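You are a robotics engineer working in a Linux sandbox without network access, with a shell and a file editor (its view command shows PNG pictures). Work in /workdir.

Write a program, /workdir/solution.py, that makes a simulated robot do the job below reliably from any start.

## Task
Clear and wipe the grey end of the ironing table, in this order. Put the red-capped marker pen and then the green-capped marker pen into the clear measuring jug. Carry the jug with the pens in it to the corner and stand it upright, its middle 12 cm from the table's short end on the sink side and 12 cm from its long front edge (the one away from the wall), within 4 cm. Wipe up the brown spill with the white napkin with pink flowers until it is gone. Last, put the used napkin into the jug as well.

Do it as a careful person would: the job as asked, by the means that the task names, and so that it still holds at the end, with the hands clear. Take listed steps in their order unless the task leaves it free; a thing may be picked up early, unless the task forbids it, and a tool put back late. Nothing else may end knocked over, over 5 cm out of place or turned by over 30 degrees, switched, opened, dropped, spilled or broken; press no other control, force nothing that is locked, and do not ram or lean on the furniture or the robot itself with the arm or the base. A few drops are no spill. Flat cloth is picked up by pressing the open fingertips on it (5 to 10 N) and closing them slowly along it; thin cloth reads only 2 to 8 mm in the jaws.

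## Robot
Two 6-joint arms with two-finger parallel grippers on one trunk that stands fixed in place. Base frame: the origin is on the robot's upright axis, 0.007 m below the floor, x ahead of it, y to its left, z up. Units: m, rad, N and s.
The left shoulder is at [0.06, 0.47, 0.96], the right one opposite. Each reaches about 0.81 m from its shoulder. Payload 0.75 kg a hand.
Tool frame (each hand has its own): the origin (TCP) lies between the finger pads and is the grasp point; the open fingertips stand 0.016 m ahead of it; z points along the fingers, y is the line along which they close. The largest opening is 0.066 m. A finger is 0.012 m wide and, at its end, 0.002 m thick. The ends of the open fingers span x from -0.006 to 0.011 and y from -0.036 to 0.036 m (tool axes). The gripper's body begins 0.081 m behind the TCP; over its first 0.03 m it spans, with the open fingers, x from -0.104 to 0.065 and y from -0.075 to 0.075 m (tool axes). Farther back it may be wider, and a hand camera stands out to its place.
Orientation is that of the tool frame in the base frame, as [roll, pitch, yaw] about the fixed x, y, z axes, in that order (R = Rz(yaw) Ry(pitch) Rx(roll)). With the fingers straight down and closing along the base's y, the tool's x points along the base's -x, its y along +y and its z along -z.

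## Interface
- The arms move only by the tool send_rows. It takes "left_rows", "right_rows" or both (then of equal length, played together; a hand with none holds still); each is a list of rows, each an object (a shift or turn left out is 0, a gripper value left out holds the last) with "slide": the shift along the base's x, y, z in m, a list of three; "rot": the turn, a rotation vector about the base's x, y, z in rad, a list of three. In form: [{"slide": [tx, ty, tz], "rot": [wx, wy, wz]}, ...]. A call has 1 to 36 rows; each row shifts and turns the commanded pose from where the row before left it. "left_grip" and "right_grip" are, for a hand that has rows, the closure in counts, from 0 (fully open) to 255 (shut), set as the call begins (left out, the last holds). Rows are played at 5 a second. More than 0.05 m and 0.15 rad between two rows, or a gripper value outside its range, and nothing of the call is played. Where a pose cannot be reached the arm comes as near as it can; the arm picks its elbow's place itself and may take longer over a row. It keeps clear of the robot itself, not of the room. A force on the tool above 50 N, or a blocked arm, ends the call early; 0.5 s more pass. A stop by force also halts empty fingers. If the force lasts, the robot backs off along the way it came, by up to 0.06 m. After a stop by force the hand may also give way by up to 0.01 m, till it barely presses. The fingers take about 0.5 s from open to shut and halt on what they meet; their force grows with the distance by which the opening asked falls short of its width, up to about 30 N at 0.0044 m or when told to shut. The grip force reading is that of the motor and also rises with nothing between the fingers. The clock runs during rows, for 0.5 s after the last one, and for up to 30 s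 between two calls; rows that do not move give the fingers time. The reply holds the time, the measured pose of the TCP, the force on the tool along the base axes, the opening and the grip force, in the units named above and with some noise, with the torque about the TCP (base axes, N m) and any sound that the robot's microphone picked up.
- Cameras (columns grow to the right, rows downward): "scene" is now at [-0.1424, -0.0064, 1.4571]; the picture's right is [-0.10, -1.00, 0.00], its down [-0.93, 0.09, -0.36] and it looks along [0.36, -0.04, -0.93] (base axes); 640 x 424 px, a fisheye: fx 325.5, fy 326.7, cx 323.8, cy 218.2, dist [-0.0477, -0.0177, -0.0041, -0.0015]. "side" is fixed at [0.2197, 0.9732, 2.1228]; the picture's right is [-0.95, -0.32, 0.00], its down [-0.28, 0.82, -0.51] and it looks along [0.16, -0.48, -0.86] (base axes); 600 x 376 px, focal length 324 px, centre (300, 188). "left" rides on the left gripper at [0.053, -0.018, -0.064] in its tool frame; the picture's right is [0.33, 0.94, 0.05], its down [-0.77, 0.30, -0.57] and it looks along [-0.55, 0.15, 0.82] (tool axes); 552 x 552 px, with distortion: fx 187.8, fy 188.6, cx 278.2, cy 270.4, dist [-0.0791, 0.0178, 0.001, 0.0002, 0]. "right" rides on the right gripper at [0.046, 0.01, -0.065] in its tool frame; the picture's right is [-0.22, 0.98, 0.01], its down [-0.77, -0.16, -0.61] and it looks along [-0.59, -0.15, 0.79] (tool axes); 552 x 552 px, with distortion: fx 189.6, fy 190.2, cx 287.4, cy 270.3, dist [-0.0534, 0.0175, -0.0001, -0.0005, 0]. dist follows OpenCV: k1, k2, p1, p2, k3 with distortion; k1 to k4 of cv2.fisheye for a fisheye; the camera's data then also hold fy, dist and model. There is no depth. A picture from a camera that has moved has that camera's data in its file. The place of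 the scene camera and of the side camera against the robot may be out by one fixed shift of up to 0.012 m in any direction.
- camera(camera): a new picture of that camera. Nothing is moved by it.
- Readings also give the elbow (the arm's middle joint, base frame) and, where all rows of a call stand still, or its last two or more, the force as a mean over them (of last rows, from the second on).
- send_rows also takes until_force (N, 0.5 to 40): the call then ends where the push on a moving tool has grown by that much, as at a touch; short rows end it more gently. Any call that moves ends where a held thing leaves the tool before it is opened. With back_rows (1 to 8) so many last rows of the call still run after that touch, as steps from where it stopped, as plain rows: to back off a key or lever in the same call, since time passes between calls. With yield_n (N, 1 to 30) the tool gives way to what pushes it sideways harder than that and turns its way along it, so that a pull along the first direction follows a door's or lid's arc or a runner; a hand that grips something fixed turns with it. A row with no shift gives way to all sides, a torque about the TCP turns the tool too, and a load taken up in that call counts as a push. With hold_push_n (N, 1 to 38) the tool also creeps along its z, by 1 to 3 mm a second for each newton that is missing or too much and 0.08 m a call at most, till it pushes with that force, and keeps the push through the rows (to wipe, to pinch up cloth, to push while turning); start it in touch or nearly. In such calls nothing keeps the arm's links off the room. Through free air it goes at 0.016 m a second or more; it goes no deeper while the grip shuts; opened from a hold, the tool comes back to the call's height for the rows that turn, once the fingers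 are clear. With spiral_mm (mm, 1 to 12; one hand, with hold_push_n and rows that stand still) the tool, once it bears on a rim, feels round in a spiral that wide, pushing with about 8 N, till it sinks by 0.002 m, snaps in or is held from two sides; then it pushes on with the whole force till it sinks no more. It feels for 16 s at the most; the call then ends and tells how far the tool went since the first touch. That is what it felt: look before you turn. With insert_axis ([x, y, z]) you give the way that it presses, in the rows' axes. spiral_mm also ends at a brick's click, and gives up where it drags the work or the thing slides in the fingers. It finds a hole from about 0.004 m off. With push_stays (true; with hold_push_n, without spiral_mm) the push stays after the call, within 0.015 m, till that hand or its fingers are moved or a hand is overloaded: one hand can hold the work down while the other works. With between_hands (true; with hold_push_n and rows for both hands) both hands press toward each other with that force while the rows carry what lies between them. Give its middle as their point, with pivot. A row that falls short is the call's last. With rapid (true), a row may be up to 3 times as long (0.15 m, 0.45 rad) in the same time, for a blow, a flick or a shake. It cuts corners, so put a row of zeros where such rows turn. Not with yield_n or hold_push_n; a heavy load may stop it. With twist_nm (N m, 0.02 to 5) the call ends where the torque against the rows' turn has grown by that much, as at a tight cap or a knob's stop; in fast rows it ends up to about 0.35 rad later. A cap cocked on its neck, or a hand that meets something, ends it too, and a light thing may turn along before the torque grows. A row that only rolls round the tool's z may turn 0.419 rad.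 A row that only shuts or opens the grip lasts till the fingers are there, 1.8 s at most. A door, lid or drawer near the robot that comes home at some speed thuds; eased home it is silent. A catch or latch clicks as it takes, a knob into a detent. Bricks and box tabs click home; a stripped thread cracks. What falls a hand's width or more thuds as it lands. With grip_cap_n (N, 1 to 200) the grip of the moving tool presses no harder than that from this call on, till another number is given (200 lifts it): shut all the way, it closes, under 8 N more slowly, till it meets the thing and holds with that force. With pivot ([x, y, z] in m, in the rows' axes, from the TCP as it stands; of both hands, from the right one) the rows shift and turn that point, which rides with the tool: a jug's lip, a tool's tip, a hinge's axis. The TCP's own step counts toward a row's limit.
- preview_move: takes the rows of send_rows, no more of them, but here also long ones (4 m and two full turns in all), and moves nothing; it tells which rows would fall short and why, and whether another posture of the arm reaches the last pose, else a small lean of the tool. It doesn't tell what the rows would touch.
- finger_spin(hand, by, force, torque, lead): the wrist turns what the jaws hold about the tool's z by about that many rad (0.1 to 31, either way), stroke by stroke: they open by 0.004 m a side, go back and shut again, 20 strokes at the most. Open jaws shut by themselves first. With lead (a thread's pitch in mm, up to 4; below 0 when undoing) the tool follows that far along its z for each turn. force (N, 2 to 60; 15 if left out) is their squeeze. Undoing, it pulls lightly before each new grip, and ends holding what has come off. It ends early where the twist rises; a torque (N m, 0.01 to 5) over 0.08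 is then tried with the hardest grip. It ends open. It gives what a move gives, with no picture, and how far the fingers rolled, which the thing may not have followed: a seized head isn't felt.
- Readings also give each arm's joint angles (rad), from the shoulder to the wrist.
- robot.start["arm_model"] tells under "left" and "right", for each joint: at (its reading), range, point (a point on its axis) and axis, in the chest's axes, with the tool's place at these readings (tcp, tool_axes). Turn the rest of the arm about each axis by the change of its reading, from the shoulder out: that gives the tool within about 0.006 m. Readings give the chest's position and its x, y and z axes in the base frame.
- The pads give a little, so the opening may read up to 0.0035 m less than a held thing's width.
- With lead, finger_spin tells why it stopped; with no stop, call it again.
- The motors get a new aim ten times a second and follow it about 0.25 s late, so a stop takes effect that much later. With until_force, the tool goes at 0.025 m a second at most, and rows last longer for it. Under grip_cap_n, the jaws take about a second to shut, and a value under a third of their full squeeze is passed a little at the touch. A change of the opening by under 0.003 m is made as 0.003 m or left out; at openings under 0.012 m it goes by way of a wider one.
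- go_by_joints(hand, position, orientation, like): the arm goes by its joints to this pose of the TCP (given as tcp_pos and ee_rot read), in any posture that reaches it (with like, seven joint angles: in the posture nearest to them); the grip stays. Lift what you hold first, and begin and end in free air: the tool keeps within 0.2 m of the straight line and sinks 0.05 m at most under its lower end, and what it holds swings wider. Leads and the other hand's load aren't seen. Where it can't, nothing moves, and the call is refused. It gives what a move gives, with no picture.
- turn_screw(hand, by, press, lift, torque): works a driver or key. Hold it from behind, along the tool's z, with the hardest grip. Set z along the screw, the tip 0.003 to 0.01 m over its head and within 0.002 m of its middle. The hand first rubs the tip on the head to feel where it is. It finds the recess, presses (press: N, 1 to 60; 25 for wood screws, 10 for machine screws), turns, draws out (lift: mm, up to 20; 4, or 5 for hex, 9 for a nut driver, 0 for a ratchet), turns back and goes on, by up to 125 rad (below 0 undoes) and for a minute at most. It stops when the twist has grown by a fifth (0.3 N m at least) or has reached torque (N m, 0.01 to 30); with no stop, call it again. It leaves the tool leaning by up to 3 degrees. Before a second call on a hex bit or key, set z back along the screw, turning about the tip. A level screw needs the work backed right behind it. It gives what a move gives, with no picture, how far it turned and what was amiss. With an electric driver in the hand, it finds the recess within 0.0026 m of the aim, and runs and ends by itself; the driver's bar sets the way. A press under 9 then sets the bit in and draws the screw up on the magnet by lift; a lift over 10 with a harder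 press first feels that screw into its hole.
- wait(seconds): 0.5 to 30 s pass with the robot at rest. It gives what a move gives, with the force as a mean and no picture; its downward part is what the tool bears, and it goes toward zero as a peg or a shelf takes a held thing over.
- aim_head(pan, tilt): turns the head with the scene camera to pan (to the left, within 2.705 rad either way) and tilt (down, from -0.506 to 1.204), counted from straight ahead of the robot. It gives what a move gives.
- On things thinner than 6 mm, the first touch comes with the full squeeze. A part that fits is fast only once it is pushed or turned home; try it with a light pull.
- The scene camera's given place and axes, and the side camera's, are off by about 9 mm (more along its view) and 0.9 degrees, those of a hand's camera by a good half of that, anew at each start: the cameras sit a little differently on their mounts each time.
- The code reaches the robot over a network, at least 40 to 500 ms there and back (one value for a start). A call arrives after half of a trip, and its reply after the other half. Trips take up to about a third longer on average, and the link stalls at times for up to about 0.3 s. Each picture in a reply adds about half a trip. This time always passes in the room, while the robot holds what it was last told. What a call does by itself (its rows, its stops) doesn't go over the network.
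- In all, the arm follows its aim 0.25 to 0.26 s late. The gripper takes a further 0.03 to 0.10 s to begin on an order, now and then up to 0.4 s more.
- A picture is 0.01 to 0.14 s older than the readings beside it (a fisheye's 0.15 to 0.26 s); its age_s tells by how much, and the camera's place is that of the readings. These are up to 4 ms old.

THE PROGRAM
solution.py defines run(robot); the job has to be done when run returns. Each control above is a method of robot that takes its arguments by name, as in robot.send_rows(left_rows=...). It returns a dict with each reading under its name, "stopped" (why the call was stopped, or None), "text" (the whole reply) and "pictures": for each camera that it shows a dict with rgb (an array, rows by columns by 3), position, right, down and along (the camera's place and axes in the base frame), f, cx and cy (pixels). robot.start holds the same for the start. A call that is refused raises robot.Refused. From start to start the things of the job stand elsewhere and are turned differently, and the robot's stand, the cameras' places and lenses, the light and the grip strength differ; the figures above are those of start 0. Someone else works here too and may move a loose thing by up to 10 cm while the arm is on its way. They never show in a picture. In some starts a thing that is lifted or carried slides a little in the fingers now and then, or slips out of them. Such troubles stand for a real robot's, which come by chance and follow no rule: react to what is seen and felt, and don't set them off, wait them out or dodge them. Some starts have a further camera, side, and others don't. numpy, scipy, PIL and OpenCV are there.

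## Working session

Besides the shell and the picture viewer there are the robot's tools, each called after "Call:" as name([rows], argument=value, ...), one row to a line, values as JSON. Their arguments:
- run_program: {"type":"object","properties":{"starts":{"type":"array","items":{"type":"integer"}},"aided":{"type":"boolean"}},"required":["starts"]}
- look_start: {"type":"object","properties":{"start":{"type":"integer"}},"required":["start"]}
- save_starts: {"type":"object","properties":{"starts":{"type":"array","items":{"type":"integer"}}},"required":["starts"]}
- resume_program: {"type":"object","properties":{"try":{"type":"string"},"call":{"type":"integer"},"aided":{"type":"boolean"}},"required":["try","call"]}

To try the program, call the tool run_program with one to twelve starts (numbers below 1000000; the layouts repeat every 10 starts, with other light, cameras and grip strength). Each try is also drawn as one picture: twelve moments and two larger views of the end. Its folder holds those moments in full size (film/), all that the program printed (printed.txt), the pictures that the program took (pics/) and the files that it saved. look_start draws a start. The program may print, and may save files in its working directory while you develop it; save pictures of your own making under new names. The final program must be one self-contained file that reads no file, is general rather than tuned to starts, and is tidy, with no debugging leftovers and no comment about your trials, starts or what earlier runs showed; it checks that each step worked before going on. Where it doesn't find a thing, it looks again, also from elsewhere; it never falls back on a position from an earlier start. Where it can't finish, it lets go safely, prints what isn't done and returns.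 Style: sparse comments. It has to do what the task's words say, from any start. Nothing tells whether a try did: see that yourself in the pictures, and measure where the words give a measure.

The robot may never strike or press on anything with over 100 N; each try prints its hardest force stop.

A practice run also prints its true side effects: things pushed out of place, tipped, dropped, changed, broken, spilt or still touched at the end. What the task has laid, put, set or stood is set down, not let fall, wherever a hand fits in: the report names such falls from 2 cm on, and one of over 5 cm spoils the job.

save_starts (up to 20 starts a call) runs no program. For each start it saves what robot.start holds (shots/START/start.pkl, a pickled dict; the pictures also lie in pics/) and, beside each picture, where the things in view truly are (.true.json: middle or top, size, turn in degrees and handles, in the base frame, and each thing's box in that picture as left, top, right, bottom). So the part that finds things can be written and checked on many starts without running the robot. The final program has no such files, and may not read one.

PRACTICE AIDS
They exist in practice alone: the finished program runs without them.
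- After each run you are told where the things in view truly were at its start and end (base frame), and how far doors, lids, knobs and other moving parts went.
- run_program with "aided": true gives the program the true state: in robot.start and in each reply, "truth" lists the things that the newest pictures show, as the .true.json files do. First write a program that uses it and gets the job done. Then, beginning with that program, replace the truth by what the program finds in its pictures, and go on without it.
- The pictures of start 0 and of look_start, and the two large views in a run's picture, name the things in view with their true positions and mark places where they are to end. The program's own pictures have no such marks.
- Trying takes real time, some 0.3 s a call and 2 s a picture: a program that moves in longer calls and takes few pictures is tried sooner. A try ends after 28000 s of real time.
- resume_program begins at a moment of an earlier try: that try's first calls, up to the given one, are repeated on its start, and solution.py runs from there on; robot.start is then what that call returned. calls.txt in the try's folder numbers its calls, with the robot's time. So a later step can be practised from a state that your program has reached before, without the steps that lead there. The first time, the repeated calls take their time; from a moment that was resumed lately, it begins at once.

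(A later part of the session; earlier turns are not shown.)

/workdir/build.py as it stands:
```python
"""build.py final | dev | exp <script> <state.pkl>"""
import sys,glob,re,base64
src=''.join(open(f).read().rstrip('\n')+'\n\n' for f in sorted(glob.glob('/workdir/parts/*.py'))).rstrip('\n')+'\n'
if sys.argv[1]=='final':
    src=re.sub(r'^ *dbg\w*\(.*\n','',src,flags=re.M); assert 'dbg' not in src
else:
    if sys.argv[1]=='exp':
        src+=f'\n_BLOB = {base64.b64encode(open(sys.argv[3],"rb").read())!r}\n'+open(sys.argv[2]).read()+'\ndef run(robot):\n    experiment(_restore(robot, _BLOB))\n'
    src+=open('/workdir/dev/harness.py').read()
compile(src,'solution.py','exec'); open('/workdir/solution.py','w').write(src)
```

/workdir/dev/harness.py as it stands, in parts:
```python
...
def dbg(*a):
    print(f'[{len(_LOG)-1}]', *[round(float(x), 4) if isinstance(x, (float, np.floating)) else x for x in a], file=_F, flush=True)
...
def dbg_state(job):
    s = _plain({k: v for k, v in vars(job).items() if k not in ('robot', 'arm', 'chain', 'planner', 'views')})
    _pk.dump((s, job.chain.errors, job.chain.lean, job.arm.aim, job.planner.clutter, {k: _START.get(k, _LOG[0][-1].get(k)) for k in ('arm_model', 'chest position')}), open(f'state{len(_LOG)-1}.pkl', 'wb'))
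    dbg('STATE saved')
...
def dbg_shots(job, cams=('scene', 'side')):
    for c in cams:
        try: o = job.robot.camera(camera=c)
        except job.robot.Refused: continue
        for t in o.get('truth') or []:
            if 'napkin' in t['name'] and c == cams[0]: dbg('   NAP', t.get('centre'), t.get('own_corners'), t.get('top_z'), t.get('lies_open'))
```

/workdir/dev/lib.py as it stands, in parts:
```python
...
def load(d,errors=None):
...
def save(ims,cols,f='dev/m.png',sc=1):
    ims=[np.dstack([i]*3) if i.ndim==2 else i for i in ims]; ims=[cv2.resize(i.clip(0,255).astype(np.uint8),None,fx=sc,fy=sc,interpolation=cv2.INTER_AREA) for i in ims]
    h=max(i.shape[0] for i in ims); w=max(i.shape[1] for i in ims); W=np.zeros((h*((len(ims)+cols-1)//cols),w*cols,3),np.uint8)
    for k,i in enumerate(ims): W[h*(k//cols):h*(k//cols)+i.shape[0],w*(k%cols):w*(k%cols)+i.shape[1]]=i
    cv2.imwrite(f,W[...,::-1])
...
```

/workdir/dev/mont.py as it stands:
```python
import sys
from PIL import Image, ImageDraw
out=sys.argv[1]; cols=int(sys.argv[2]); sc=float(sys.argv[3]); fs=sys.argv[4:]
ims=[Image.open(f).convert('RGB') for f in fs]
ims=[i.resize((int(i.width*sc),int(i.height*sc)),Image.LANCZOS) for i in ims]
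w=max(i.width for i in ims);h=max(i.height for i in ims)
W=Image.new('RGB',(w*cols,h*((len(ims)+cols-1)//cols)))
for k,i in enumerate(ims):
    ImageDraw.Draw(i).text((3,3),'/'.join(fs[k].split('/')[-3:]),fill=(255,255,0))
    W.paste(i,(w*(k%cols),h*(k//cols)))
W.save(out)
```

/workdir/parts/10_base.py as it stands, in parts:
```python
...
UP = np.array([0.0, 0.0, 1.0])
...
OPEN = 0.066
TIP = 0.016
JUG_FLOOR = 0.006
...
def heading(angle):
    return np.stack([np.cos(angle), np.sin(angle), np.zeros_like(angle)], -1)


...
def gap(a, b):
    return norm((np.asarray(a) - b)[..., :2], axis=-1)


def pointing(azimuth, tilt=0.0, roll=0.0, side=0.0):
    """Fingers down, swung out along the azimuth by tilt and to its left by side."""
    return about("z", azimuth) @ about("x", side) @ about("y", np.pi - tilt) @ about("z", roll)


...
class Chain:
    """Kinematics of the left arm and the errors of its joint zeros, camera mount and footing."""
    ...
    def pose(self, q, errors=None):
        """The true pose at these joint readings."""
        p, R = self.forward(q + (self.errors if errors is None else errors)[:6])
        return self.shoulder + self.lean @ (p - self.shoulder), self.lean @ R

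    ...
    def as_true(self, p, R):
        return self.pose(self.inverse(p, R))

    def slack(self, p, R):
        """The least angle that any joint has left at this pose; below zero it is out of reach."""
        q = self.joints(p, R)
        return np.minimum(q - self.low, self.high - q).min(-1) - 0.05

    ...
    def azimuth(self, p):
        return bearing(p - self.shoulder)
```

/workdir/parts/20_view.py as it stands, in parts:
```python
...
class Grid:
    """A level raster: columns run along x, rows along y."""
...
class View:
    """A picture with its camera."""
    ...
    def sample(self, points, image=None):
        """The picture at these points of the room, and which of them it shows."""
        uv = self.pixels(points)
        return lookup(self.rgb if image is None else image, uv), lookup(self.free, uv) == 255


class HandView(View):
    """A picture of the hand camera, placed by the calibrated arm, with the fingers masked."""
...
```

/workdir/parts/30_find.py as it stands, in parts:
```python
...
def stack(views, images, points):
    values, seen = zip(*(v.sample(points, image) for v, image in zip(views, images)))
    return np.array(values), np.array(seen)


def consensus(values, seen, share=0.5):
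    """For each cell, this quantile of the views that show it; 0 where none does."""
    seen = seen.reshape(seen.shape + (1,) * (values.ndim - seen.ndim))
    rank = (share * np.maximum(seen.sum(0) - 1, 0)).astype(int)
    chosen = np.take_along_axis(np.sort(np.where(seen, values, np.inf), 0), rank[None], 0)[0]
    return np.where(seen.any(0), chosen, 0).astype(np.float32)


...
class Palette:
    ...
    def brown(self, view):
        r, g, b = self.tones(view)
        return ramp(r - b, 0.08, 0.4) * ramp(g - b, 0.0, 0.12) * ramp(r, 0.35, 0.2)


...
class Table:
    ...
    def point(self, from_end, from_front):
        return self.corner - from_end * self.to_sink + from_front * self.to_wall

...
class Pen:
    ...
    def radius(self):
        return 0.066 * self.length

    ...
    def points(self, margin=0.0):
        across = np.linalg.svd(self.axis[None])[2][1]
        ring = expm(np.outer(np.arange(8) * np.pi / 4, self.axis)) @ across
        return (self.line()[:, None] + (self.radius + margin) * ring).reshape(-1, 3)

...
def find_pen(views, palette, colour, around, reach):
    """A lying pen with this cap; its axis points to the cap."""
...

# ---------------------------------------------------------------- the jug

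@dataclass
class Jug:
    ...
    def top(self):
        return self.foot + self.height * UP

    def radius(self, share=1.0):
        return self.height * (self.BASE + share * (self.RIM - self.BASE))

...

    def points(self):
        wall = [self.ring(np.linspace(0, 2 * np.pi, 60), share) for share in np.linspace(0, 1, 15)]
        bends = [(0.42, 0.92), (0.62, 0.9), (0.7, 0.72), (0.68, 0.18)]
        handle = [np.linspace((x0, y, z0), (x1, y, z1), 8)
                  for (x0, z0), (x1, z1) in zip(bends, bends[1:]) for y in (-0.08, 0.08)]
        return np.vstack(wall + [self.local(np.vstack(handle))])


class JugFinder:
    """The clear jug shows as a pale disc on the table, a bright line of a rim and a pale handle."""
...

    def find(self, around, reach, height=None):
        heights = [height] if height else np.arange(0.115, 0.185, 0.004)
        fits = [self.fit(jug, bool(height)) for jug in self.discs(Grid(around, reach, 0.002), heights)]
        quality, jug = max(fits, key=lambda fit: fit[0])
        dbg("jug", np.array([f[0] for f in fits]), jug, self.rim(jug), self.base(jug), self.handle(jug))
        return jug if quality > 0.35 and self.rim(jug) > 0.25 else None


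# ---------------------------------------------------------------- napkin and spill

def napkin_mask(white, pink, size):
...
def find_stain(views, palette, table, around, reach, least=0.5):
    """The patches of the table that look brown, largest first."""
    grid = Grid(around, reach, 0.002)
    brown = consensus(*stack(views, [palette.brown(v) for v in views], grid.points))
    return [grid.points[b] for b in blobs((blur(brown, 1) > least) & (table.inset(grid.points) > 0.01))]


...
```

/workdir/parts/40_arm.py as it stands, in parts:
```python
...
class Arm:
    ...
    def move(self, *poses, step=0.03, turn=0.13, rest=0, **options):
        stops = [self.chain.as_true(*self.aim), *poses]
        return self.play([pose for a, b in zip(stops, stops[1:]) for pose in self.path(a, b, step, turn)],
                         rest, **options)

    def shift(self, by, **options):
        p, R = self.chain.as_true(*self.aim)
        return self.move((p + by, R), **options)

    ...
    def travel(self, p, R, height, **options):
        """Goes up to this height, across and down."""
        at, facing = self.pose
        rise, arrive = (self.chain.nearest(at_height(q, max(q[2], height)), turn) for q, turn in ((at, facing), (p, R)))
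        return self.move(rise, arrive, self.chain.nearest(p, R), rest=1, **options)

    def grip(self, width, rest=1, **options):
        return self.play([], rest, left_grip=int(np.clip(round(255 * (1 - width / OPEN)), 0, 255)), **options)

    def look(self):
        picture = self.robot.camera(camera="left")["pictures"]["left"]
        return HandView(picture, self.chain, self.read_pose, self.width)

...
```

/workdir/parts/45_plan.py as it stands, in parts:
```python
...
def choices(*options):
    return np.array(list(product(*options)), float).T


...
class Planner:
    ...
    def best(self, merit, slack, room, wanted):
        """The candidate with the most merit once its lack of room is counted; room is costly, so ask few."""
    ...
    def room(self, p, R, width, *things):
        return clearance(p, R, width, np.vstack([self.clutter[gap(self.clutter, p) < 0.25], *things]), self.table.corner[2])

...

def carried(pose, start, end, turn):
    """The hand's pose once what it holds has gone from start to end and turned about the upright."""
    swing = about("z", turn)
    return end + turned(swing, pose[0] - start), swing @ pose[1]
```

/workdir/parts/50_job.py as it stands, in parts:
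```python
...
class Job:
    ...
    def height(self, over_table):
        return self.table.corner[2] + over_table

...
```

View /workdir/dev/m.png

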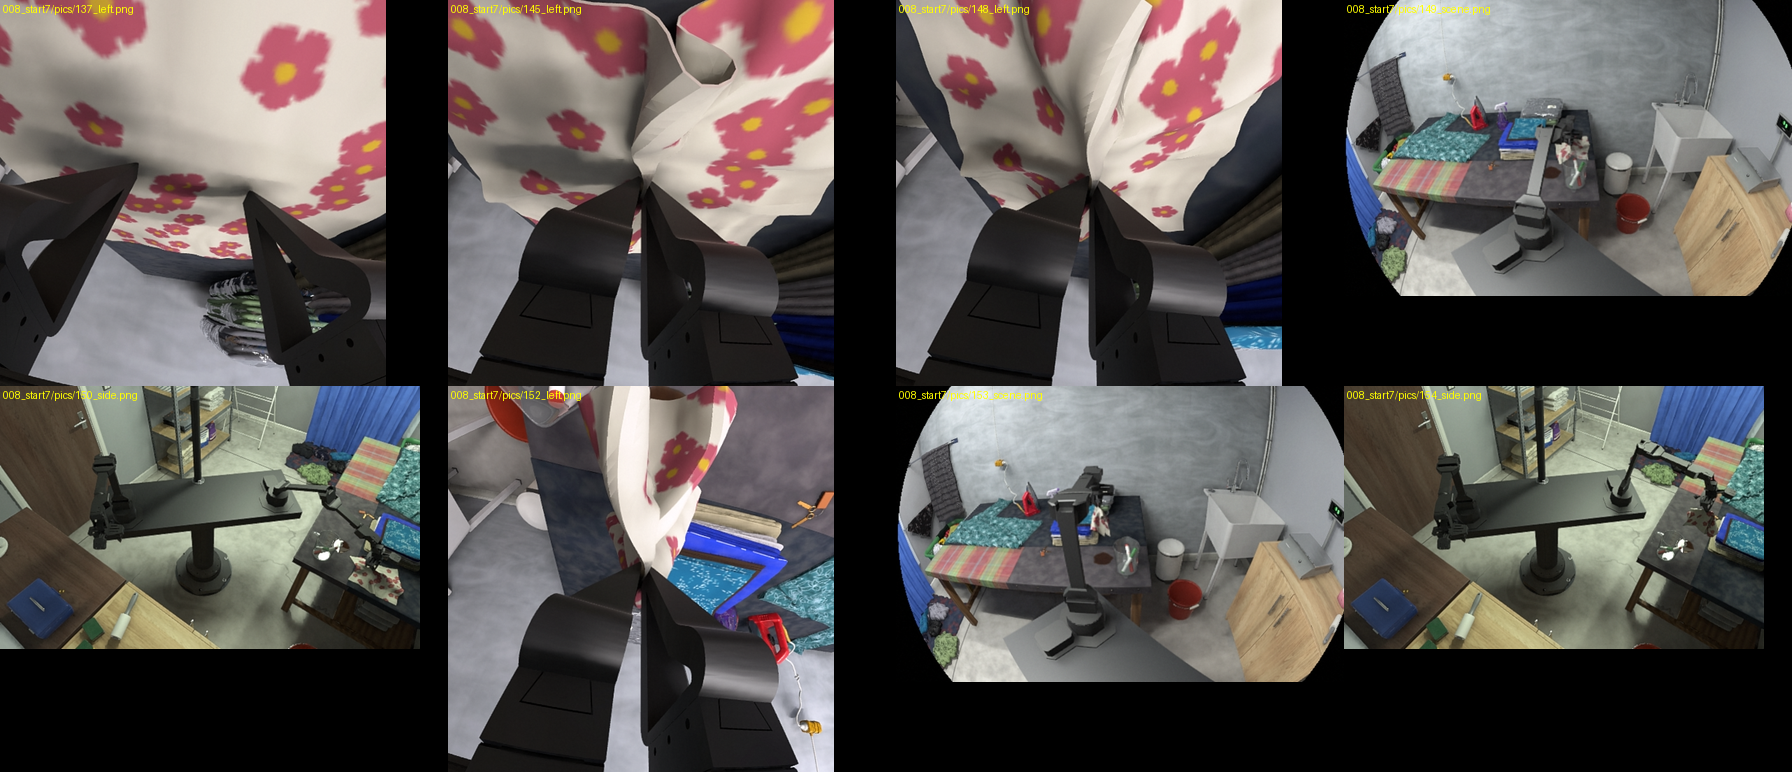

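View /workdir/runs/008_start7/film.png

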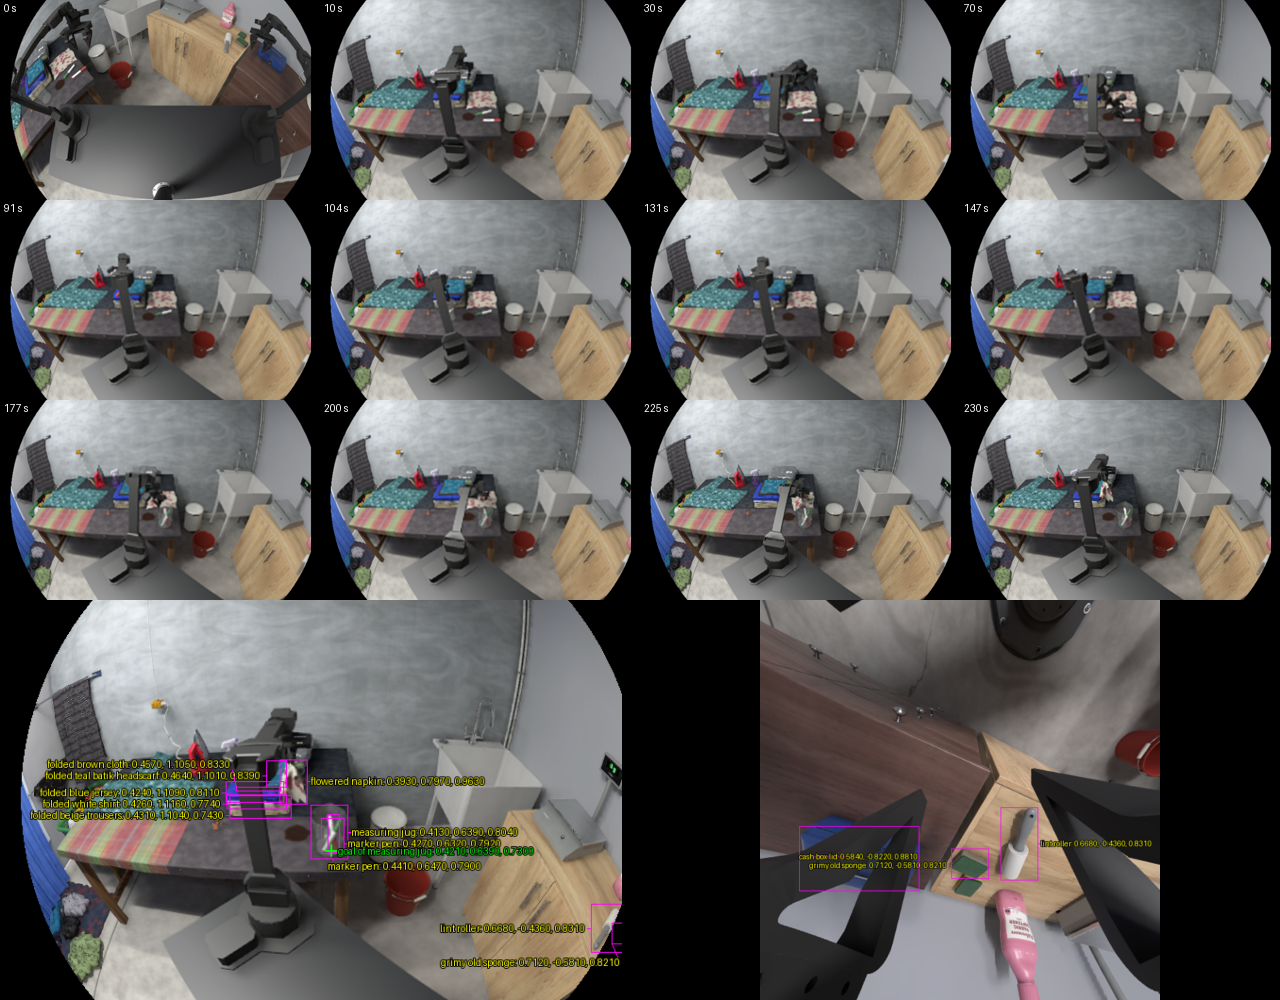

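```bash
cd /workdir && python - <<'E'
s=open('parts/45_plan.py').read()
s=s.replace('''

def carried(''','''
    def wiping_turn(self, spots, others):
        """One orientation that has room at all these spots of the table."""
        swing, tilt, roll = choices(np.linspace(-1.6, 1.6, 9), np.linspace(0, 0.6, 5), np.linspace(-1.6, 1.6, 9))
        R = pointing(self.chain.azimuth(spots.mean(0)) + swing, tilt, roll)
        outline = spots[(spots @ heading(self.AROUND[::3]).T).argmax(0)]
        p = outline[:, None] - TIP * R[:, :, 2] + 0.005 * UP
        merit = -tilt - 0.1 * abs(roll) - 0.05 * abs(swing)
        k = self.best(merit, self.chain.slack(p, R).min(0) - 0.03,
                      lambda k: min(self.room(at, R[k], 0.004, others) for at in p[:, k]), 0.025)
        dbg("   wiping turn", swing[k], tilt[k], roll[k])
        return R[k]


def carried(''',1)
open('parts/45_plan.py','w').write(s)
E
cat > dev/e2.py <<'E'
def experiment(job):
    arm=job.arm; c=job.spill.mean(0); u=job.table.to_sink; v=job.table.to_wall
    R=job.planner.wiping_turn(job.spill,job.jug.points())
    def at(q,h): return q-TIP*R[:,2]+h*UP
    def check():
        az=job.chain.azimuth(c)
        arm.travel(c+0.25*UP-0.11*u-0.04*v,pointing(az,0.0),job.height(0.25)); vw=arm.look()
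        dbg('stain',[len(s) for s in find_stain([vw],job.palette,job.table,c,0.15)][:3])
    check()
    arm.travel(at(c-0.05*u,0.2),R,job.height(0.2))
    arm.move((at(c-0.05*u,0.025),R),step=0.015,rest=1)
    for k in range(7):
        arm.shift(-0.004*UP,rest=2); dbg("touch", (arm.pose[0] - at(c,0))[2] * 1e3, (job.chain.as_true(*arm.aim)[0] - at(c,0))[2] * 1e3)
    arm.look(); dbg_shots(job)
    arm.shift(0.1*u,step=0.01,rest=2); dbg("touch", (arm.pose[0] - at(c,0)) * 1e3)
    arm.look()
    check(); dbg_shots(job,('scene',))
    dbg_state(job)
E
python build.py exp dev/e2.py runs/008_start7/state26.pkl; tail -1 runs/008_start7/calls.txt | cut -c1-200
```

```text
129 230.0 s camera
```

Call:
resume_program(try="008_start7", call=129, aided=true)

```text
start 7: the program crashed; ended at 231 s after 1 calls; force stops 0; side effects: napkin is still touched; napkin was laid on the spill, not wiped over it; picture: runs/009_start7/film.png
truly, at the start (base frame, m): marker pen middle [0.477, 0.626, 0.739], turned -45.0 degrees; measuring jug middle [0.258, 0.898, 0.804], turned 133.0 degrees; marker pen middle [0.5, 0.732, 0.739], turned 157.0 degrees; grey table corner top [0.352, 0.73, 0.73], turned -43.0 degrees; flowered napkin middle [0.623, 0.89, 0.731], its own corners [[0.43, 0.875, 0.731], [0.622, 0.709, 0.731], [0.798, 0.9, 0.731], [0.606, 1.066, 0.731]], 100% lying open; lint roller middle [0.668, -0.436, 0.831], turned -23.0 degrees; grimy old sponge middle [0.712, -0.581, 0.821]; cash box lid middle [0.584, -0.822, 0.881], turned to -0.0 degrees (shut 0.0, open 105.0)
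truly, at the end (base frame, m): marker pen middle [0.441, 0.647, 0.79], turned -118.0 degrees; measuring jug middle [0.413, 0.639, 0.804], turned -137.0 degrees; marker pen middle [0.427, 0.632, 0.792], turned -3.0 degrees; grey table corner top [0.352, 0.73, 0.73], turned -43.0 degrees; flowered napkin middle [0.393, 0.798, 0.963], its own corners [[0.366, 0.736, 0.913], [0.376, 0.708, 0.917], [0.408, 0.842, 0.864], [0.375, 0.85, 0.869]], 20% lying open; lint roller middle [0.668, -0.436, 0.831], turned -23.0 degrees; folded teal batik headscarf middle [0.464, 1.101, 0.839], its own corners [[0.315, 1.087, 0.84], [0.32, 1.084, 0.841], [0.323, 1.086, 0.843], [0.324, 1.092, 0.844]], 27% lying open; folded brown cloth middle [0.457, 1.105, 0.833], its own corners [[0.295, 1.087, 0.833], [0.301, 1.084, 0.835], [0.304, 1.086, 0.837], [0.305, 1.093, 0.838]], 27% lying open; folded blue jersey middle [0.424, 1.109, 0.811]; grimy old sponge middle [0.712, -0.581, 0.821]; folded white shirt middle [0.426, 1.116, 0.774]; cash box lid middle [0.584, -0.822, 0.881], turned to -0.0 degrees (shut 0.0, open 105.0); folded beige trousers middle [0.431, 1.104, 0.743]
truly, parts that move: cash box lid turns from 0 (shut) to 105 (open) degrees: -0 at the start, -0 to -0 on the way, -0 at the end
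Traceback (most recent call last):
  File "solution.py", line 1181, in run
    _run(_Rob(robot))
    ~~~~^^^^^^^^^^^^^
  File "solution.py", line 1156, in run
    experiment(_restore(robot, _BLOB))
    ~~~~~~~~~~^^^^^^^^^^^^^^^^^^^^^^^^
  File "solution.py", line 1138, in experiment
    R=job.planner.wiping_turn(job.spill,job.jug.points())
  File "solution.py", line 964, in wiping_turn
    k = self.best(merit, self.chain.slack(p, R).min(0) - 0.03,
                         ~~~~~~~~~~~~~~~~^^^^^^
  File "solution.py", line 157, in slack
    q = self.joints(p, R)
  File "solution.py", line 142, in joints
    return self.inverse(self.shoulder + (p - self.shoulder) @ self.lean, self.lean.T @ R) - self.errors[:6]
           ~~~~~~~~~~~~^^^^^^^^^^^^^^^^^^^^^^^^^^^^^^^^^^^^^^^^^^^^^^^^^^^^^^^^^^^^^^^^^^
  File "solution.py", line 136, in inverse
    M = np.swapaxes(about("z", yaw) @ about("y", a + bend), -1, -2) @ R
                    ~~~~~^^^^^^^^^^
  File "solution.py", line 44, in about
    return expm(np.multiply.outer(angle, np.eye(3)["xyz".index(axis)]))
  File "solution.py", line 36, in expm
    return Rotation.from_rotvec(w).as_matrix()
           ~~~~~~~~~~~~~~~~~~~~^^^
  File "scipy/spatial/transform/_rotation.pyx", line 1280, in scipy.spatial.transform._rotation.Rotation.from_rotvec
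ValueError: Expected `rot_vec` to have shape (3,) or (N, 3), got (12, 405, 3)
```

```bash
cd /workdir && python - <<'E'
s=open('parts/10_base.py').read()
s=s.replace("return Rotation.from_rotvec(w).as_matrix()","return Rotation.from_rotvec(np.reshape(w, (-1, 3))).as_matrix().reshape(np.shape(w) + (3,))")
open('parts/10_base.py','w').write(s)
E
cat > dev/mock.py <<'E'
"""mock.py run_dir : smoke-test solution.py with an ideal arm that starts at the end of that run's log"""
import sys,pickle,runpy,os,numpy as np
from scipy.spatial.transform import Rotation as Ro
log=pickle.load(open(sys.argv[1]+'/log.pkl','rb')); 
if len(sys.argv)>2: log=log[:int(sys.argv[2])+1]
last=[e[-1] for e in log if 'left_tcp_pos' in e[-1]][-1]; pics={}
for e in pickle.load(open('/workdir/runs/005_start7/log.pkl','rb'))[:1]+log: pics.update(e[-1]['pictures'])
class M:
    class Refused(Exception): pass
    def __init__(s): s.start=dict(last); s.o=dict(last)
    def wait(s,**k): return dict(s.o)
    aim_head=wait
    def camera(s,camera): return {'pictures':pics,'text':''}
    def send_rows(s,left_rows,left_grip=None,**k):
        p=np.array(s.o['left_tcp_pos']); R=Ro.from_euler('xyz',s.o['left_ee_rot']); assert 0<len(left_rows)<=36
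        for r in left_rows:
            assert np.linalg.norm(r['slide'])<=.05 and np.linalg.norm(r['rot'])<=.15,r
            p=p+r['slide']; R=Ro.from_rotvec(r['rot'])*R
        s.o.update(left_tcp_pos=p.round(4).tolist(),left_ee_rot=R.as_euler('xyz').tolist())
        if left_grip is not None: s.o['left_gripper_width']=max(.002,.066*(1-left_grip/255))
        return dict(s.o)
os.makedirs('/tmp/mock',exist_ok=True); os.chdir('/tmp/mock'); runpy.run_path('/workdir/solution.py')['run'](M()); print('mock ok')
E
python build.py exp dev/e2.py runs/008_start7/state26.pkl; OMP_NUM_THREADS=1 python dev/mock.py /workdir/runs/008_start7 2>&1 | tail -5; head -3 /tmp/mock/dbg.txt | cut -c1-100
```

```text
mock ok
[1]    wait 0 0.0 {'seconds': 0.5} t 229.2 [0.3869, 0.7922, 1.0496] F [14.8, 12.7, 5.5] w 0.0022 2.1
[1]    plan -1.3941 slack 0.2233 room 0.0046
[1]    wiping turn -1.2 0.6 1.6
```

Call:
resume_program(try="008_start7", call=129, aided=true)

```text
start 7: the program ran to its end; ended at 269 s after 21 calls; force stops 0; side effects: napkin is still touched; picture: runs/010_start7/film.png
truly, at the start (base frame, m): marker pen middle [0.477, 0.626, 0.739], turned -45.0 degrees; measuring jug middle [0.258, 0.898, 0.804], turned 133.0 degrees; marker pen middle [0.5, 0.732, 0.739], turned 157.0 degrees; grey table corner top [0.352, 0.73, 0.73], turned -43.0 degrees; flowered napkin middle [0.623, 0.89, 0.731], its own corners [[0.43, 0.875, 0.731], [0.622, 0.709, 0.731], [0.798, 0.9, 0.731], [0.606, 1.066, 0.731]], 100% lying open; lint roller middle [0.668, -0.436, 0.831], turned -23.0 degrees; grimy old sponge middle [0.712, -0.581, 0.821]; cash box lid middle [0.584, -0.822, 0.881], turned to -0.0 degrees (shut 0.0, open 105.0)
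truly, at the end (base frame, m): marker pen middle [0.441, 0.647, 0.79], turned -118.0 degrees; measuring jug middle [0.413, 0.639, 0.804], turned -137.0 degrees; marker pen middle [0.427, 0.632, 0.792], turned -3.0 degrees; grey table corner top [0.352, 0.73, 0.73], turned -43.0 degrees; flowered napkin middle [0.284, 0.832, 0.881], its own corners [[0.273, 0.794, 0.842], [0.296, 0.778, 0.845], [0.321, 0.867, 0.8], [0.285, 0.851, 0.773]], 17% lying open; left brass key middle [0.182, 1.061, 0.732], turned to -60.0 degrees (shut -60.0, open 60.0); bunch of keys middle [0.157, 1.063, 0.734], turned 12.0 degrees; folded teal batik headscarf middle [0.464, 1.101, 0.839], its own corners [[0.315, 1.087, 0.84], [0.32, 1.084, 0.841], [0.323, 1.086, 0.843], [0.324, 1.092, 0.844]], 27% lying open; folded blue jersey middle [0.424, 1.109, 0.811]; folded brown cloth middle [0.457, 1.105, 0.833], its own corners [[0.295, 1.087, 0.833], [0.301, 1.084, 0.835], [0.304, 1.086, 0.837], [0.305, 1.093, 0.838]], 27% lying open; right brass key middle [0.187, 1.091, 0.732], turned to -60.0 degrees (shut -60.0, open 60.0); folded white shirt middle [0.426, 1.116, 0.774]; lint roller middle [0.668, -0.436, 0.831], turned -23.0 degrees; folded beige trousers middle [0.431, 1.104, 0.743]; grimy old sponge middle [0.712, -0.581, 0.821]; cash box lid middle [0.584, -0.822, 0.881], turned to -0.0 degrees (shut 0.0, open 105.0)
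truly, parts that move: cash box lid turns from 0 (shut) to 105 (open) degrees: -0 at the start, -0 to -0 on the way, -0 at the end; left brass key turns from -60 (shut) to 60 (open) degrees: -60 at the start, -60 to -60 on the way, -60 at the end; right brass key turns from -60 (shut) to 60 (open) degrees: -60 at the start, -60 to -60 on the way, -60 at the end
```

```bash
cd /workdir; cut -c1-120 runs/010_start7/dbg.txt | grep -v "NAP" | tail -21; grep stain runs/010_start7/dbg.txt; python dev/mont.py dev/m.png 4 0.65 $(ls runs/010_start7/pics/*.png | tail -7)
```

```text
[5]     13 [ 0.001 -0.002 -0.174]  t 245.1 [0.3373, 0.8254, 0.7686] F [1.2, 2.7, 4.5] w 0.0022 2.1  
[6]     3 [ 0.    -0.    -0.004]  t 246.4 [0.337, 0.8247, 0.7634] F [-0.3, 0.2, 5.2] w 0.0022 2.5  
[6] touch 22.8003 21.0
[7]     3 [ 0.    -0.    -0.004]  t 247.7 [0.3372, 0.8243, 0.7598] F [-0.8, -0.5, 4.3] w 0.0022 2.8  
[7] touch 19.178 17.0
[8]     3 [ 0.    -0.    -0.004]  t 249.1 [0.3368, 0.8233, 0.7558] F [-2.8, -3.3, 5.8] w 0.0022 2.7  
[8] touch 15.1796 13.0
[9]     3 [ 0.    -0.    -0.004]  t 250.4 [0.3363, 0.822, 0.7503] F [-5.7, -9.0, 6.9] w 0.0025 3.0  
[9] touch 9.6579 9.0
[10]     3 [ 0.    -0.    -0.004]  t 251.7 [0.3362, 0.8217, 0.7465] F [-6.3, -10.4, 7.5] w 0.0028 3.3  
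[10] touch 5.8435 5.0
[11]     3 [ 0.    -0.    -0.004]  t 253.0 [0.337, 0.8222, 0.7446] F [-7.6, -12.2, 11.9] w 0.0028 4.3  
[11] touch 3.9331 1.0
[12]     3 [ 0.    -0.    -0.004]  t 254.4 [0.3377, 0.8228, 0.7443] F [-8.4, -14.3, 15.8] w 0.0028 3.8  
[12] touch 3.6468 -3.0
[16]     13 [ 0.073 -0.068  0.   ]  t 258.6 [0.4087, 0.7679, 0.7447] F [0.6, 14.6, 7.1] w 0.0028 4.1  
[16] touch [ 32.4706 -22.2421   3.6474]
[18]     36 [-0.137  0.082  0.243]  t 266.8 [0.2767, 0.8367, 0.9658] F [0.0, -0.6, -8.5] w 0.0022 2.1  
[19]     2 [ 0.  0. -0.]  t 267.9 [0.2751, 0.8367, 0.9664] F [-0.5, -3.9, -9.1] w 0.0022 1.8  
[20] stain [49, 47, 35]
[21] STATE saved
[3] stain [1290, 62, 5]
[20] stain [49, 47, 35]
```

View /workdir/dev/m.png

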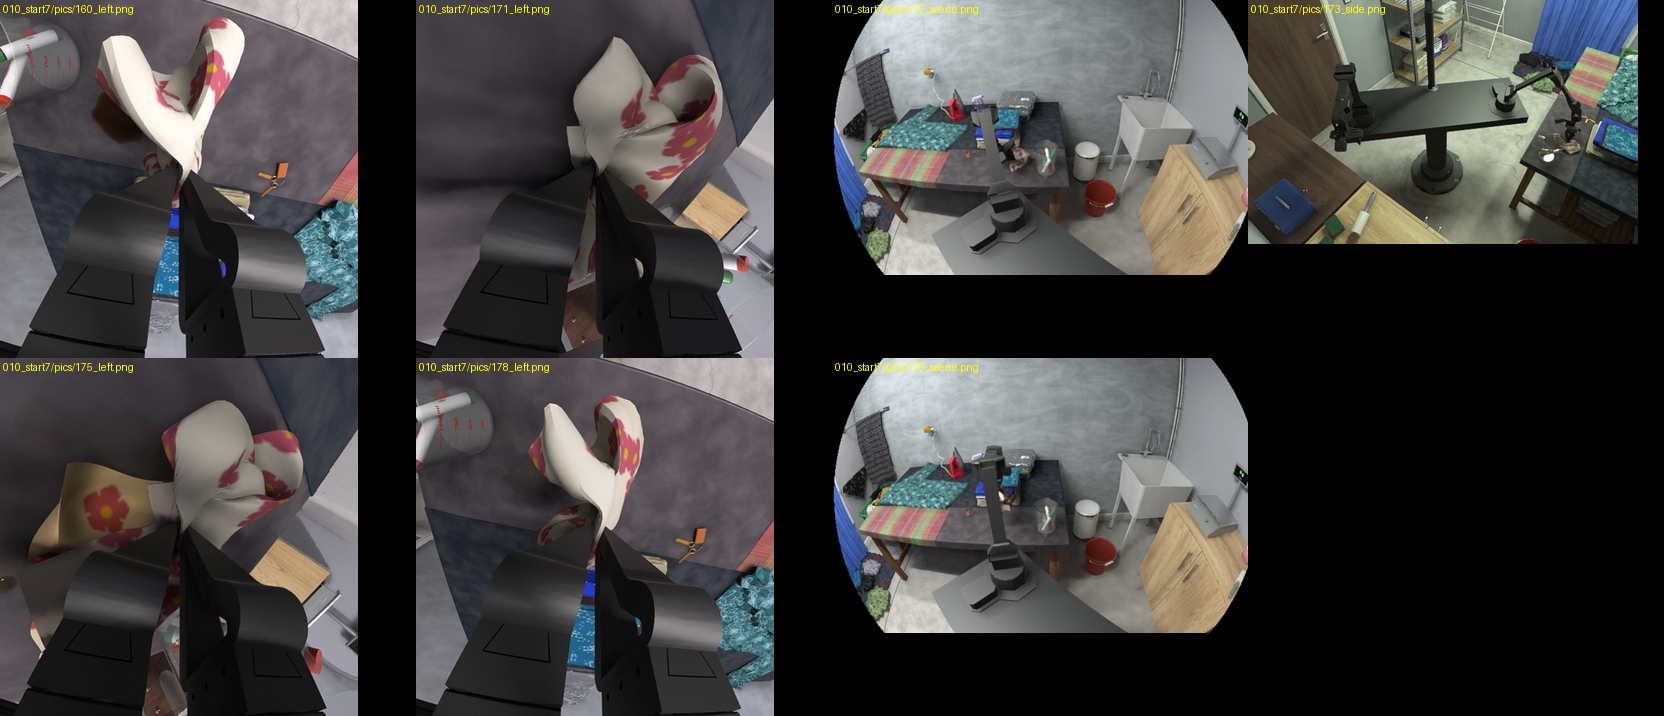

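```bash
cd /workdir && cat > dev/e3.py <<'E'
def experiment(job):
    arm=job.arm; jug=job.jug; az=job.chain.azimuth(jug.foot); R=pointing(az,0.0)
    arm.travel(jug.top+0.215*UP,R,jug.top[2]+0.225); arm.look(); dbg_shots(job,('scene',))
    arm.move((jug.top+0.10*UP,R),step=0.015); arm.look(); dbg_shots(job,('scene',))
    arm.move((jug.top-0.03*UP,R),step=0.012); arm.look(); dbg_shots(job,('scene',))
    arm.grip(0.02)
    arm.move((jug.top+0.09*UP,R),step=0.02); arm.grip(OPEN); arm.look(); dbg_shots(job,('scene',))
    dbg_state(job)
E
python build.py exp dev/e3.py runs/010_start7/state21.pkl; OMP_NUM_THREADS=1 python dev/mock.py /workdir/runs/010_start7 2>&1 | tail -5; tail -1 runs/010_start7/calls.txt
cat > dev/show.py <<'E'
"""show.py run n [cols] [size]: last n pictures (or a:b), scene ones cropped to the table's end"""
import sys,glob,cv2,numpy as np
fs=[f for f in sorted(glob.glob(f'/workdir/runs/{sys.argv[1]}/pics/*.png')) if 'side' not in f]
a=sys.argv[2]; fs=eval(f'fs[{a}]') if ':' in a else [fs[int(i)] for i in a.split(',')] if ',' in a else fs[-int(a):]
cols=int(sys.argv[3]) if len(sys.argv)>3 else 4; n=int(sys.argv[4]) if len(sys.argv)>4 else 300; ims=[]
for f in fs:
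    im=cv2.imread(f)
    if 'scene' in f: im=im[130:310,220:400]
    im=cv2.resize(im,(n,n),interpolation=cv2.INTER_AREA if len(im)>n else cv2.INTER_CUBIC); cv2.putText(im,f.split('/')[-1][:3],(2,12),0,.45,(0,255,255)); ims.append(im)
ims+=[0*ims[0]]*(-len(ims)%cols); cv2.imwrite('/workdir/dev/m.png',np.vstack([np.hstack(ims[i:i+cols]) for i in range(0,len(ims),cols)]))
E
```

```text
mock ok
150 268.5 s camera
```

Call:
resume_program(try="010_start7", call=150, aided=true)

```text
start 7: the program ran to its end; ended at 291 s after 15 calls; force stops 0; side effects: none; picture: runs/011_start7/film.png
truly, at the start (base frame, m): marker pen middle [0.477, 0.626, 0.739], turned -45.0 degrees; measuring jug middle [0.258, 0.898, 0.804], turned 133.0 degrees; marker pen middle [0.5, 0.732, 0.739], turned 157.0 degrees; grey table corner top [0.352, 0.73, 0.73], turned -43.0 degrees; flowered napkin middle [0.623, 0.89, 0.731], its own corners [[0.43, 0.875, 0.731], [0.622, 0.709, 0.731], [0.798, 0.9, 0.731], [0.606, 1.066, 0.731]], 100% lying open; lint roller middle [0.668, -0.436, 0.831], turned -23.0 degrees; grimy old sponge middle [0.712, -0.581, 0.821]; cash box lid middle [0.584, -0.822, 0.881], turned to -0.0 degrees (shut 0.0, open 105.0)
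truly, at the end (base frame, m): marker pen middle [0.441, 0.647, 0.79], turned -118.0 degrees; measuring jug middle [0.413, 0.639, 0.804], turned -137.0 degrees; marker pen middle [0.427, 0.632, 0.792], turned -3.0 degrees; grey table corner top [0.352, 0.73, 0.73], turned -43.0 degrees; flowered napkin middle [0.418, 0.653, 0.803], its own corners [[0.406, 0.604, 0.759], [0.426, 0.6, 0.761], [0.443, 0.621, 0.788], [0.433, 0.691, 0.78]], 14% lying open; lint roller middle [0.668, -0.436, 0.831], turned -23.0 degrees; grimy old sponge middle [0.712, -0.581, 0.821]; cash box lid middle [0.584, -0.822, 0.881], turned to -0.0 degrees (shut 0.0, open 105.0)
truly, parts that move: cash box lid turns from 0 (shut) to 105 (open) degrees: -0 at the start, -0 to -0 on the way, -0 at the end; left brass key turns from -60 (shut) to 60 (open) degrees: -60 at the start, -60 to -60 on the way, -60 at the end; right brass key turns from -60 (shut) to 60 (open) degrees: -60 at the start, -60 to -60 on the way, -60 at the end
```

```bash
cd /workdir; cut -c1-190 runs/011_start7/dbg.txt; python dev/show.py 011_start7 8
```

```text
[1]    wait 0 0.0 {'seconds': 0.5} t 269.8 [0.2753, 0.8368, 0.9663] F [-0.8, -3.7, -9.7] w 0.0022 1.8  
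[2]     15 [ 0.146 -0.186  0.111]  t 273.6 [0.4227, 0.6552, 1.0877] F [11.3, 6.2, 9.4] w 0.0022 2.4  
[4]    NAP [0.428, 0.65, 1.002] [[0.407, 0.622, 0.961], [0.425, 0.6, 0.963], [0.472, 0.667, 0.922], [0.432, 0.673, 0.896]] 1.087 0.18
[5]     8 [ 0.001  0.    -0.115]  t 276.6 [0.423, 0.6529, 0.9803] F [5.4, 2.4, 6.8] w 0.0022 2.2  
[7]    NAP [0.433, 0.643, 0.901] [[0.41, 0.61, 0.856], [0.423, 0.587, 0.88], [0.47, 0.645, 0.843], [0.439, 0.689, 0.832]] 0.979 0.19
[8]     11 [ 0.001 -0.001 -0.13 ]  t 280.1 [0.4232, 0.6513, 0.851] F [4.2, 1.8, 5.9] w 0.0022 2.0  
[10]    NAP [0.419, 0.651, 0.808] [[0.407, 0.604, 0.759], [0.429, 0.601, 0.762], [0.446, 0.622, 0.789], [0.429, 0.691, 0.785]] 0.873 0.14
[11]     1 [0. 0. 0.] {'left_grip': 178} t 286.9 [0.4233, 0.6513, 0.8507] F [1.4, 1.1, 0.7] w 0.0201 0.1  
[12]     7 [-0.001  0.001  0.12 ]  t 288.9 [0.4207, 0.6509, 0.9517] F [-0.9, -1.5, -10.2] w 0.0201 0.0  
[13]     1 [0. 0. 0.] {'left_grip': 0} t 290.2 [0.4205, 0.6509, 0.9533] F [-1.3, -0.6, -8.6] w 0.066 0.1  
[15]    NAP [0.418, 0.653, 0.803] [[0.406, 0.604, 0.759], [0.426, 0.6, 0.761], [0.443, 0.621, 0.788], [0.433, 0.691, 0.78]] 0.871 0.14
[15] STATE saved
```

View /workdir/dev/m.png

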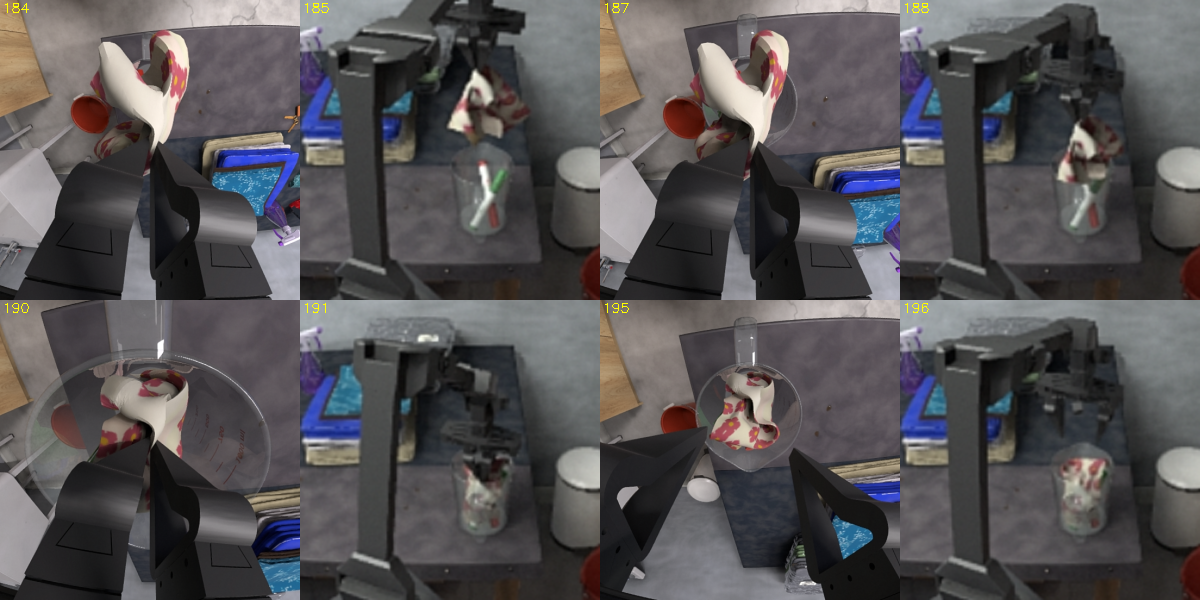

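```bash
cd /workdir
python - <<'E'
s=open('parts/30_find.py').read()
s=s.replace('''# ---------------------------------------------------------------- the jug
''','''def pen_in_place(view, palette, colour, pen):
    shares = []
    for line, tone in ((pen.line(0.18, 0.45), getattr(palette, colour)), (pen.line(-0.36, 0.05), palette.white)):
        value, seen = view.sample(line[None] + 0.5 * pen.radius * UP, cv2.dilate(tone(view), np.ones((7, 7))))
        shares.append((value[seen].sum() + 1) / (seen.sum() + 1))
    dbg("pen in place", shares)
    return min(shares) > 0.5


# ---------------------------------------------------------------- the jug
''',1)
s=s.replace('''    def points(self):
        wall =''','''    def inside(self, step=0.004):
        span = np.arange(-self.radius(), self.radius(), step)
        cells = np.stack(np.meshgrid(span, span, np.arange(JUG_FLOOR, 1.05 * self.height, step)), -1).reshape(-1, 3)
        return self.foot + cells[gap(cells, 0) < self.radius(cells[:, 2] / self.height) - step]

    def points(self):
        wall =''',1)
s=s.replace('''    def find(self, around''','''    def confirms(self, jug):
        nudges = [np.array([x, y, 0]) for x, y in product(np.linspace(-0.004, 0.004, 5), repeat=2)]
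        rim = max(self.rim(replace(jug, foot=jug.foot + nudge)) for nudge in nudges)
        dbg("jug in place", rim)
        return rim > 0.2

    def find(self, around''',1)
s=s.replace('''# ---------------------------------------------------------------- napkin and spill
''','''def solid(views, images, points):
    """Those of the points that are marked in every view that shows them, in two at least."""
    values, seen = stack(views, images, points[:, None])
    return points[((seen.sum(0) >= 2) & (consensus(values, seen, 0) > 0.5))[:, 0]]


# ---------------------------------------------------------------- napkin and spill
''',1)
open('parts/30_find.py','w').write(s)
E
cat >> dev/lib.py <<'E'
def loadstate(d,sf=None):
    d='/workdir/runs/'+d; sf=sf or sorted(glob.glob(d+'/state*.pkl'),key=lambda f:int(f.split('state')[-1][:-4]))[-1]
    s,e,lean,aim,C,st=pickle.load(open(sf,'rb'))
    def un(v):
        if isinstance(v,dict): return {k:un(x) for k,x in v.items()}
        if isinstance(v,tuple) and len(v)==3 and isinstance(v[0],str) and v[0]=='@': return globals()[v[1]](**v[2])
        return v
    import types; J=types.SimpleNamespace(**un(s)); J.chain=ch=Chain(st); ch.errors,ch.lean=e,lean; J.planner=Planner(ch,J.table,C); J.V={}; J.S={}
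    J.log=log=pickle.load(open(d+'/log.pkl','rb'))
    for i,e in enumerate(log):
        o=e[-1]
        if 'left_tcp_pos' in o: rp=(np.array(o['left_tcp_pos']),Rotation.from_euler('xyz',o['left_ee_rot']).as_matrix()); w=o['left_gripper_width']
        if i and 'left' in o['pictures']: J.V[i]=HandView(o['pictures']['left'],ch,rp,w)
        if i and 'scene' in o['pictures']: J.S[i]=View(o['pictures']['scene'])
    return J
E
cat > dev/t8.py <<'E'
from lib import *
import lib
out=[]; lib.dbg=lambda *a: out.append(a)
for d in ('007_start7','007_start0'):
    J=loadstate(d); V=list(J.V.values()); w=J.table.point(.28,.25); pal=J.palette
    pens={k:find_pen(V[:12],pal,k,w,.42) for k in('red','green')}; jug=JugFinder(V[:12]).find(w,.4)
    for i,v in list(J.V.items())[12:]:
        r=[]
        for k in pens: pen_in_place(v,pal,k,pens[k]); r+=out[-1][1]
        JugFinder([v]).confirms(jug); r.append(out[-1][1]); f=[]
        for a in range(6): JugFinder([v]).confirms(replace(jug,foot=jug.foot+.03*heading(a))); f.append(out[-1][1])
        print(i,np.round(r,2),np.round(max(f),2),np.round(v.tool[0]-jug.foot,2))
    for vs,j in((V[-7:-5],jug),(V[-2:],J.jug),(V[3:6],jug)):
        P=j.inside(); print(len(P),[len(solid(vs,[f(v) for v in vs],P)) for f in (pal.red,pal.green,pal.white)])
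    for k in pens:
        find_pen(V[-2:],pal,k,w,.42); print(out[-1]); find_pen(V[:12],pal,k,J.napkin.mean(0),.14); print(out[-1])
J=loadstate('011_start7'); g=Grid(J.spill.mean(0),.1,.001); ims=[]
for v in J.V.values(): ims+=[v.sample(g.points)[0],v.sample(g.points,J.palette.brown(v))[0]*255]
save(ims,8)
E
OMP_NUM_THREADS=1 python dev/t8.py
```

```text
28 [1.   0.98 1.   1.   0.  ] 0.0 [ 0.17 -0.23  0.07]
41 [1.   1.   1.   1.   0.74] 0.15 [ 0.02 -0.01  0.3 ]
45 [1.   1.   1.   1.   0.66] 0.17 [ 0.01 -0.01  0.14]
48 [1.  1.  1.  1.  0.6] 0.17 [ 0.01 -0.01  0.13]
51 [1.   0.12 1.   1.   0.73] 0.18 [ 0.01 -0.02  0.18]
53 [0.06 0.06 1.   1.   0.  ] 0.0 [ 0.19 -0.14  0.07]
63 [1.   1.   1.   1.   0.68] 0.15 [ 0.   -0.02  0.28]
67 [1.   1.   0.06 1.   0.66] 0.21 [ 0.   -0.02  0.13]
70 [1.   1.   0.09 1.   0.54] 0.21 [ 0.   -0.02  0.11]
73 [1.   1.   0.06 0.08 0.59] 0.19 [ 0.   -0.03  0.16]
75 [1.   1.   0.06 0.06 0.76] 0.14 [-0.03 -0.    0.22]
77 [1.   1.   1.   1.   0.65] 0.15 [ 0.02 -0.03  0.22]
79 [1.   1.   1.   1.   0.68] 0.15 [ 0.06 -0.    0.19]
84 [1.   1.   1.   1.   0.26] 0.18 [ 0.06 -0.    0.13]
86 [1.   1.   1.   1.   0.09] 0.13 [ 0.05 -0.01  0.16]
101 [0.09 0.54 0.06 0.06 0.  ] 0.02 [ 0.12 -0.23  0.22]
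103 [0.06 0.7  0.06 0.46 0.17] 0.31 [ 0.15 -0.27  0.22]
18503 [7, 295, 1082]
18503 [61, 560, 1352]
18503 [0, 0, 0]
('pen', 'red', np.float64(0.5962281823158264), array([0.55 , 0.926, 4.147, 0.132]))
('pen', 'red', np.float64(0.47601526975631714), array([0.717, 0.898, 1.522, 0.118]))
('pen', 'green', 0, None)
('pen', 'green', 0, None)
28 [0.97 1.   1.   1.   0.  ] 0.0 [ 0.09 -0.25  0.07]
38 [1.   1.   1.   1.   0.82] 0.15 [-0.02 -0.01  0.27]
42 [1.   1.   1.   1.   0.63] 0.19 [-0.    0.01  0.13]
45 [0.11 1.   1.   1.   0.61] 0.17 [-0.    0.01  0.12]
48 [0.06 0.06 1.   1.   0.74] 0.14 [-0.    0.    0.17]
50 [0.06 0.08 1.   1.   0.  ] 0.0 [ 0.15 -0.17  0.07]
62 [0.06 0.06 0.06 0.06 0.74] 0.14 [ 0.   -0.02  0.26]
66 [0.06 0.06 0.06 0.06 0.61] 0.29 [ 0.03 -0.    0.13]
69 [0.06 0.06 0.06 0.06 0.59] 0.34 [ 0.03 -0.    0.11]
72 [0.06 0.06 0.06 0.06 0.73] 0.19 [ 0.02 -0.    0.16]
74 [1.   1.   0.06 0.06 0.66] 0.13 [-0.03  0.    0.21]
76 [1.   1.   0.25 1.   0.61] 0.23 [ 0.01 -0.03  0.2 ]
78 [0.06 0.06 0.06 0.06 0.7 ] 0.13 [-0.05 -0.02  0.17]
85 [1.   1.   1.   1.   0.36] 0.31 [-0.05 -0.02  0.12]
87 [1.   1.   1.   1.   0.12] 0.16 [-0.05 -0.02  0.15]
101 [0.06 0.74 0.06 0.06 0.21] 0.16 [ 0.07 -0.25  0.22]
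103 [0.06 0.18 0.06 0.06 0.16] 0.11 [ 0.09 -0.3   0.21]
13910 [0, 335, 423]
13910 [0, 334, 537]
13910 [0, 0, 0]
('pen', 'red', np.float64(0.4091198146343231), array([0.696, 0.832, 3.355, 0.111]))
('pen', 'red', np.float64(0.43476226925849915), array([ 0.711,  0.794, -0.002,  0.152]))
('pen', 'green', np.float64(0.32822051644325256), array([0.69 , 0.588, 3.143, 0.134]))
('pen', 'green', 0, None)
```

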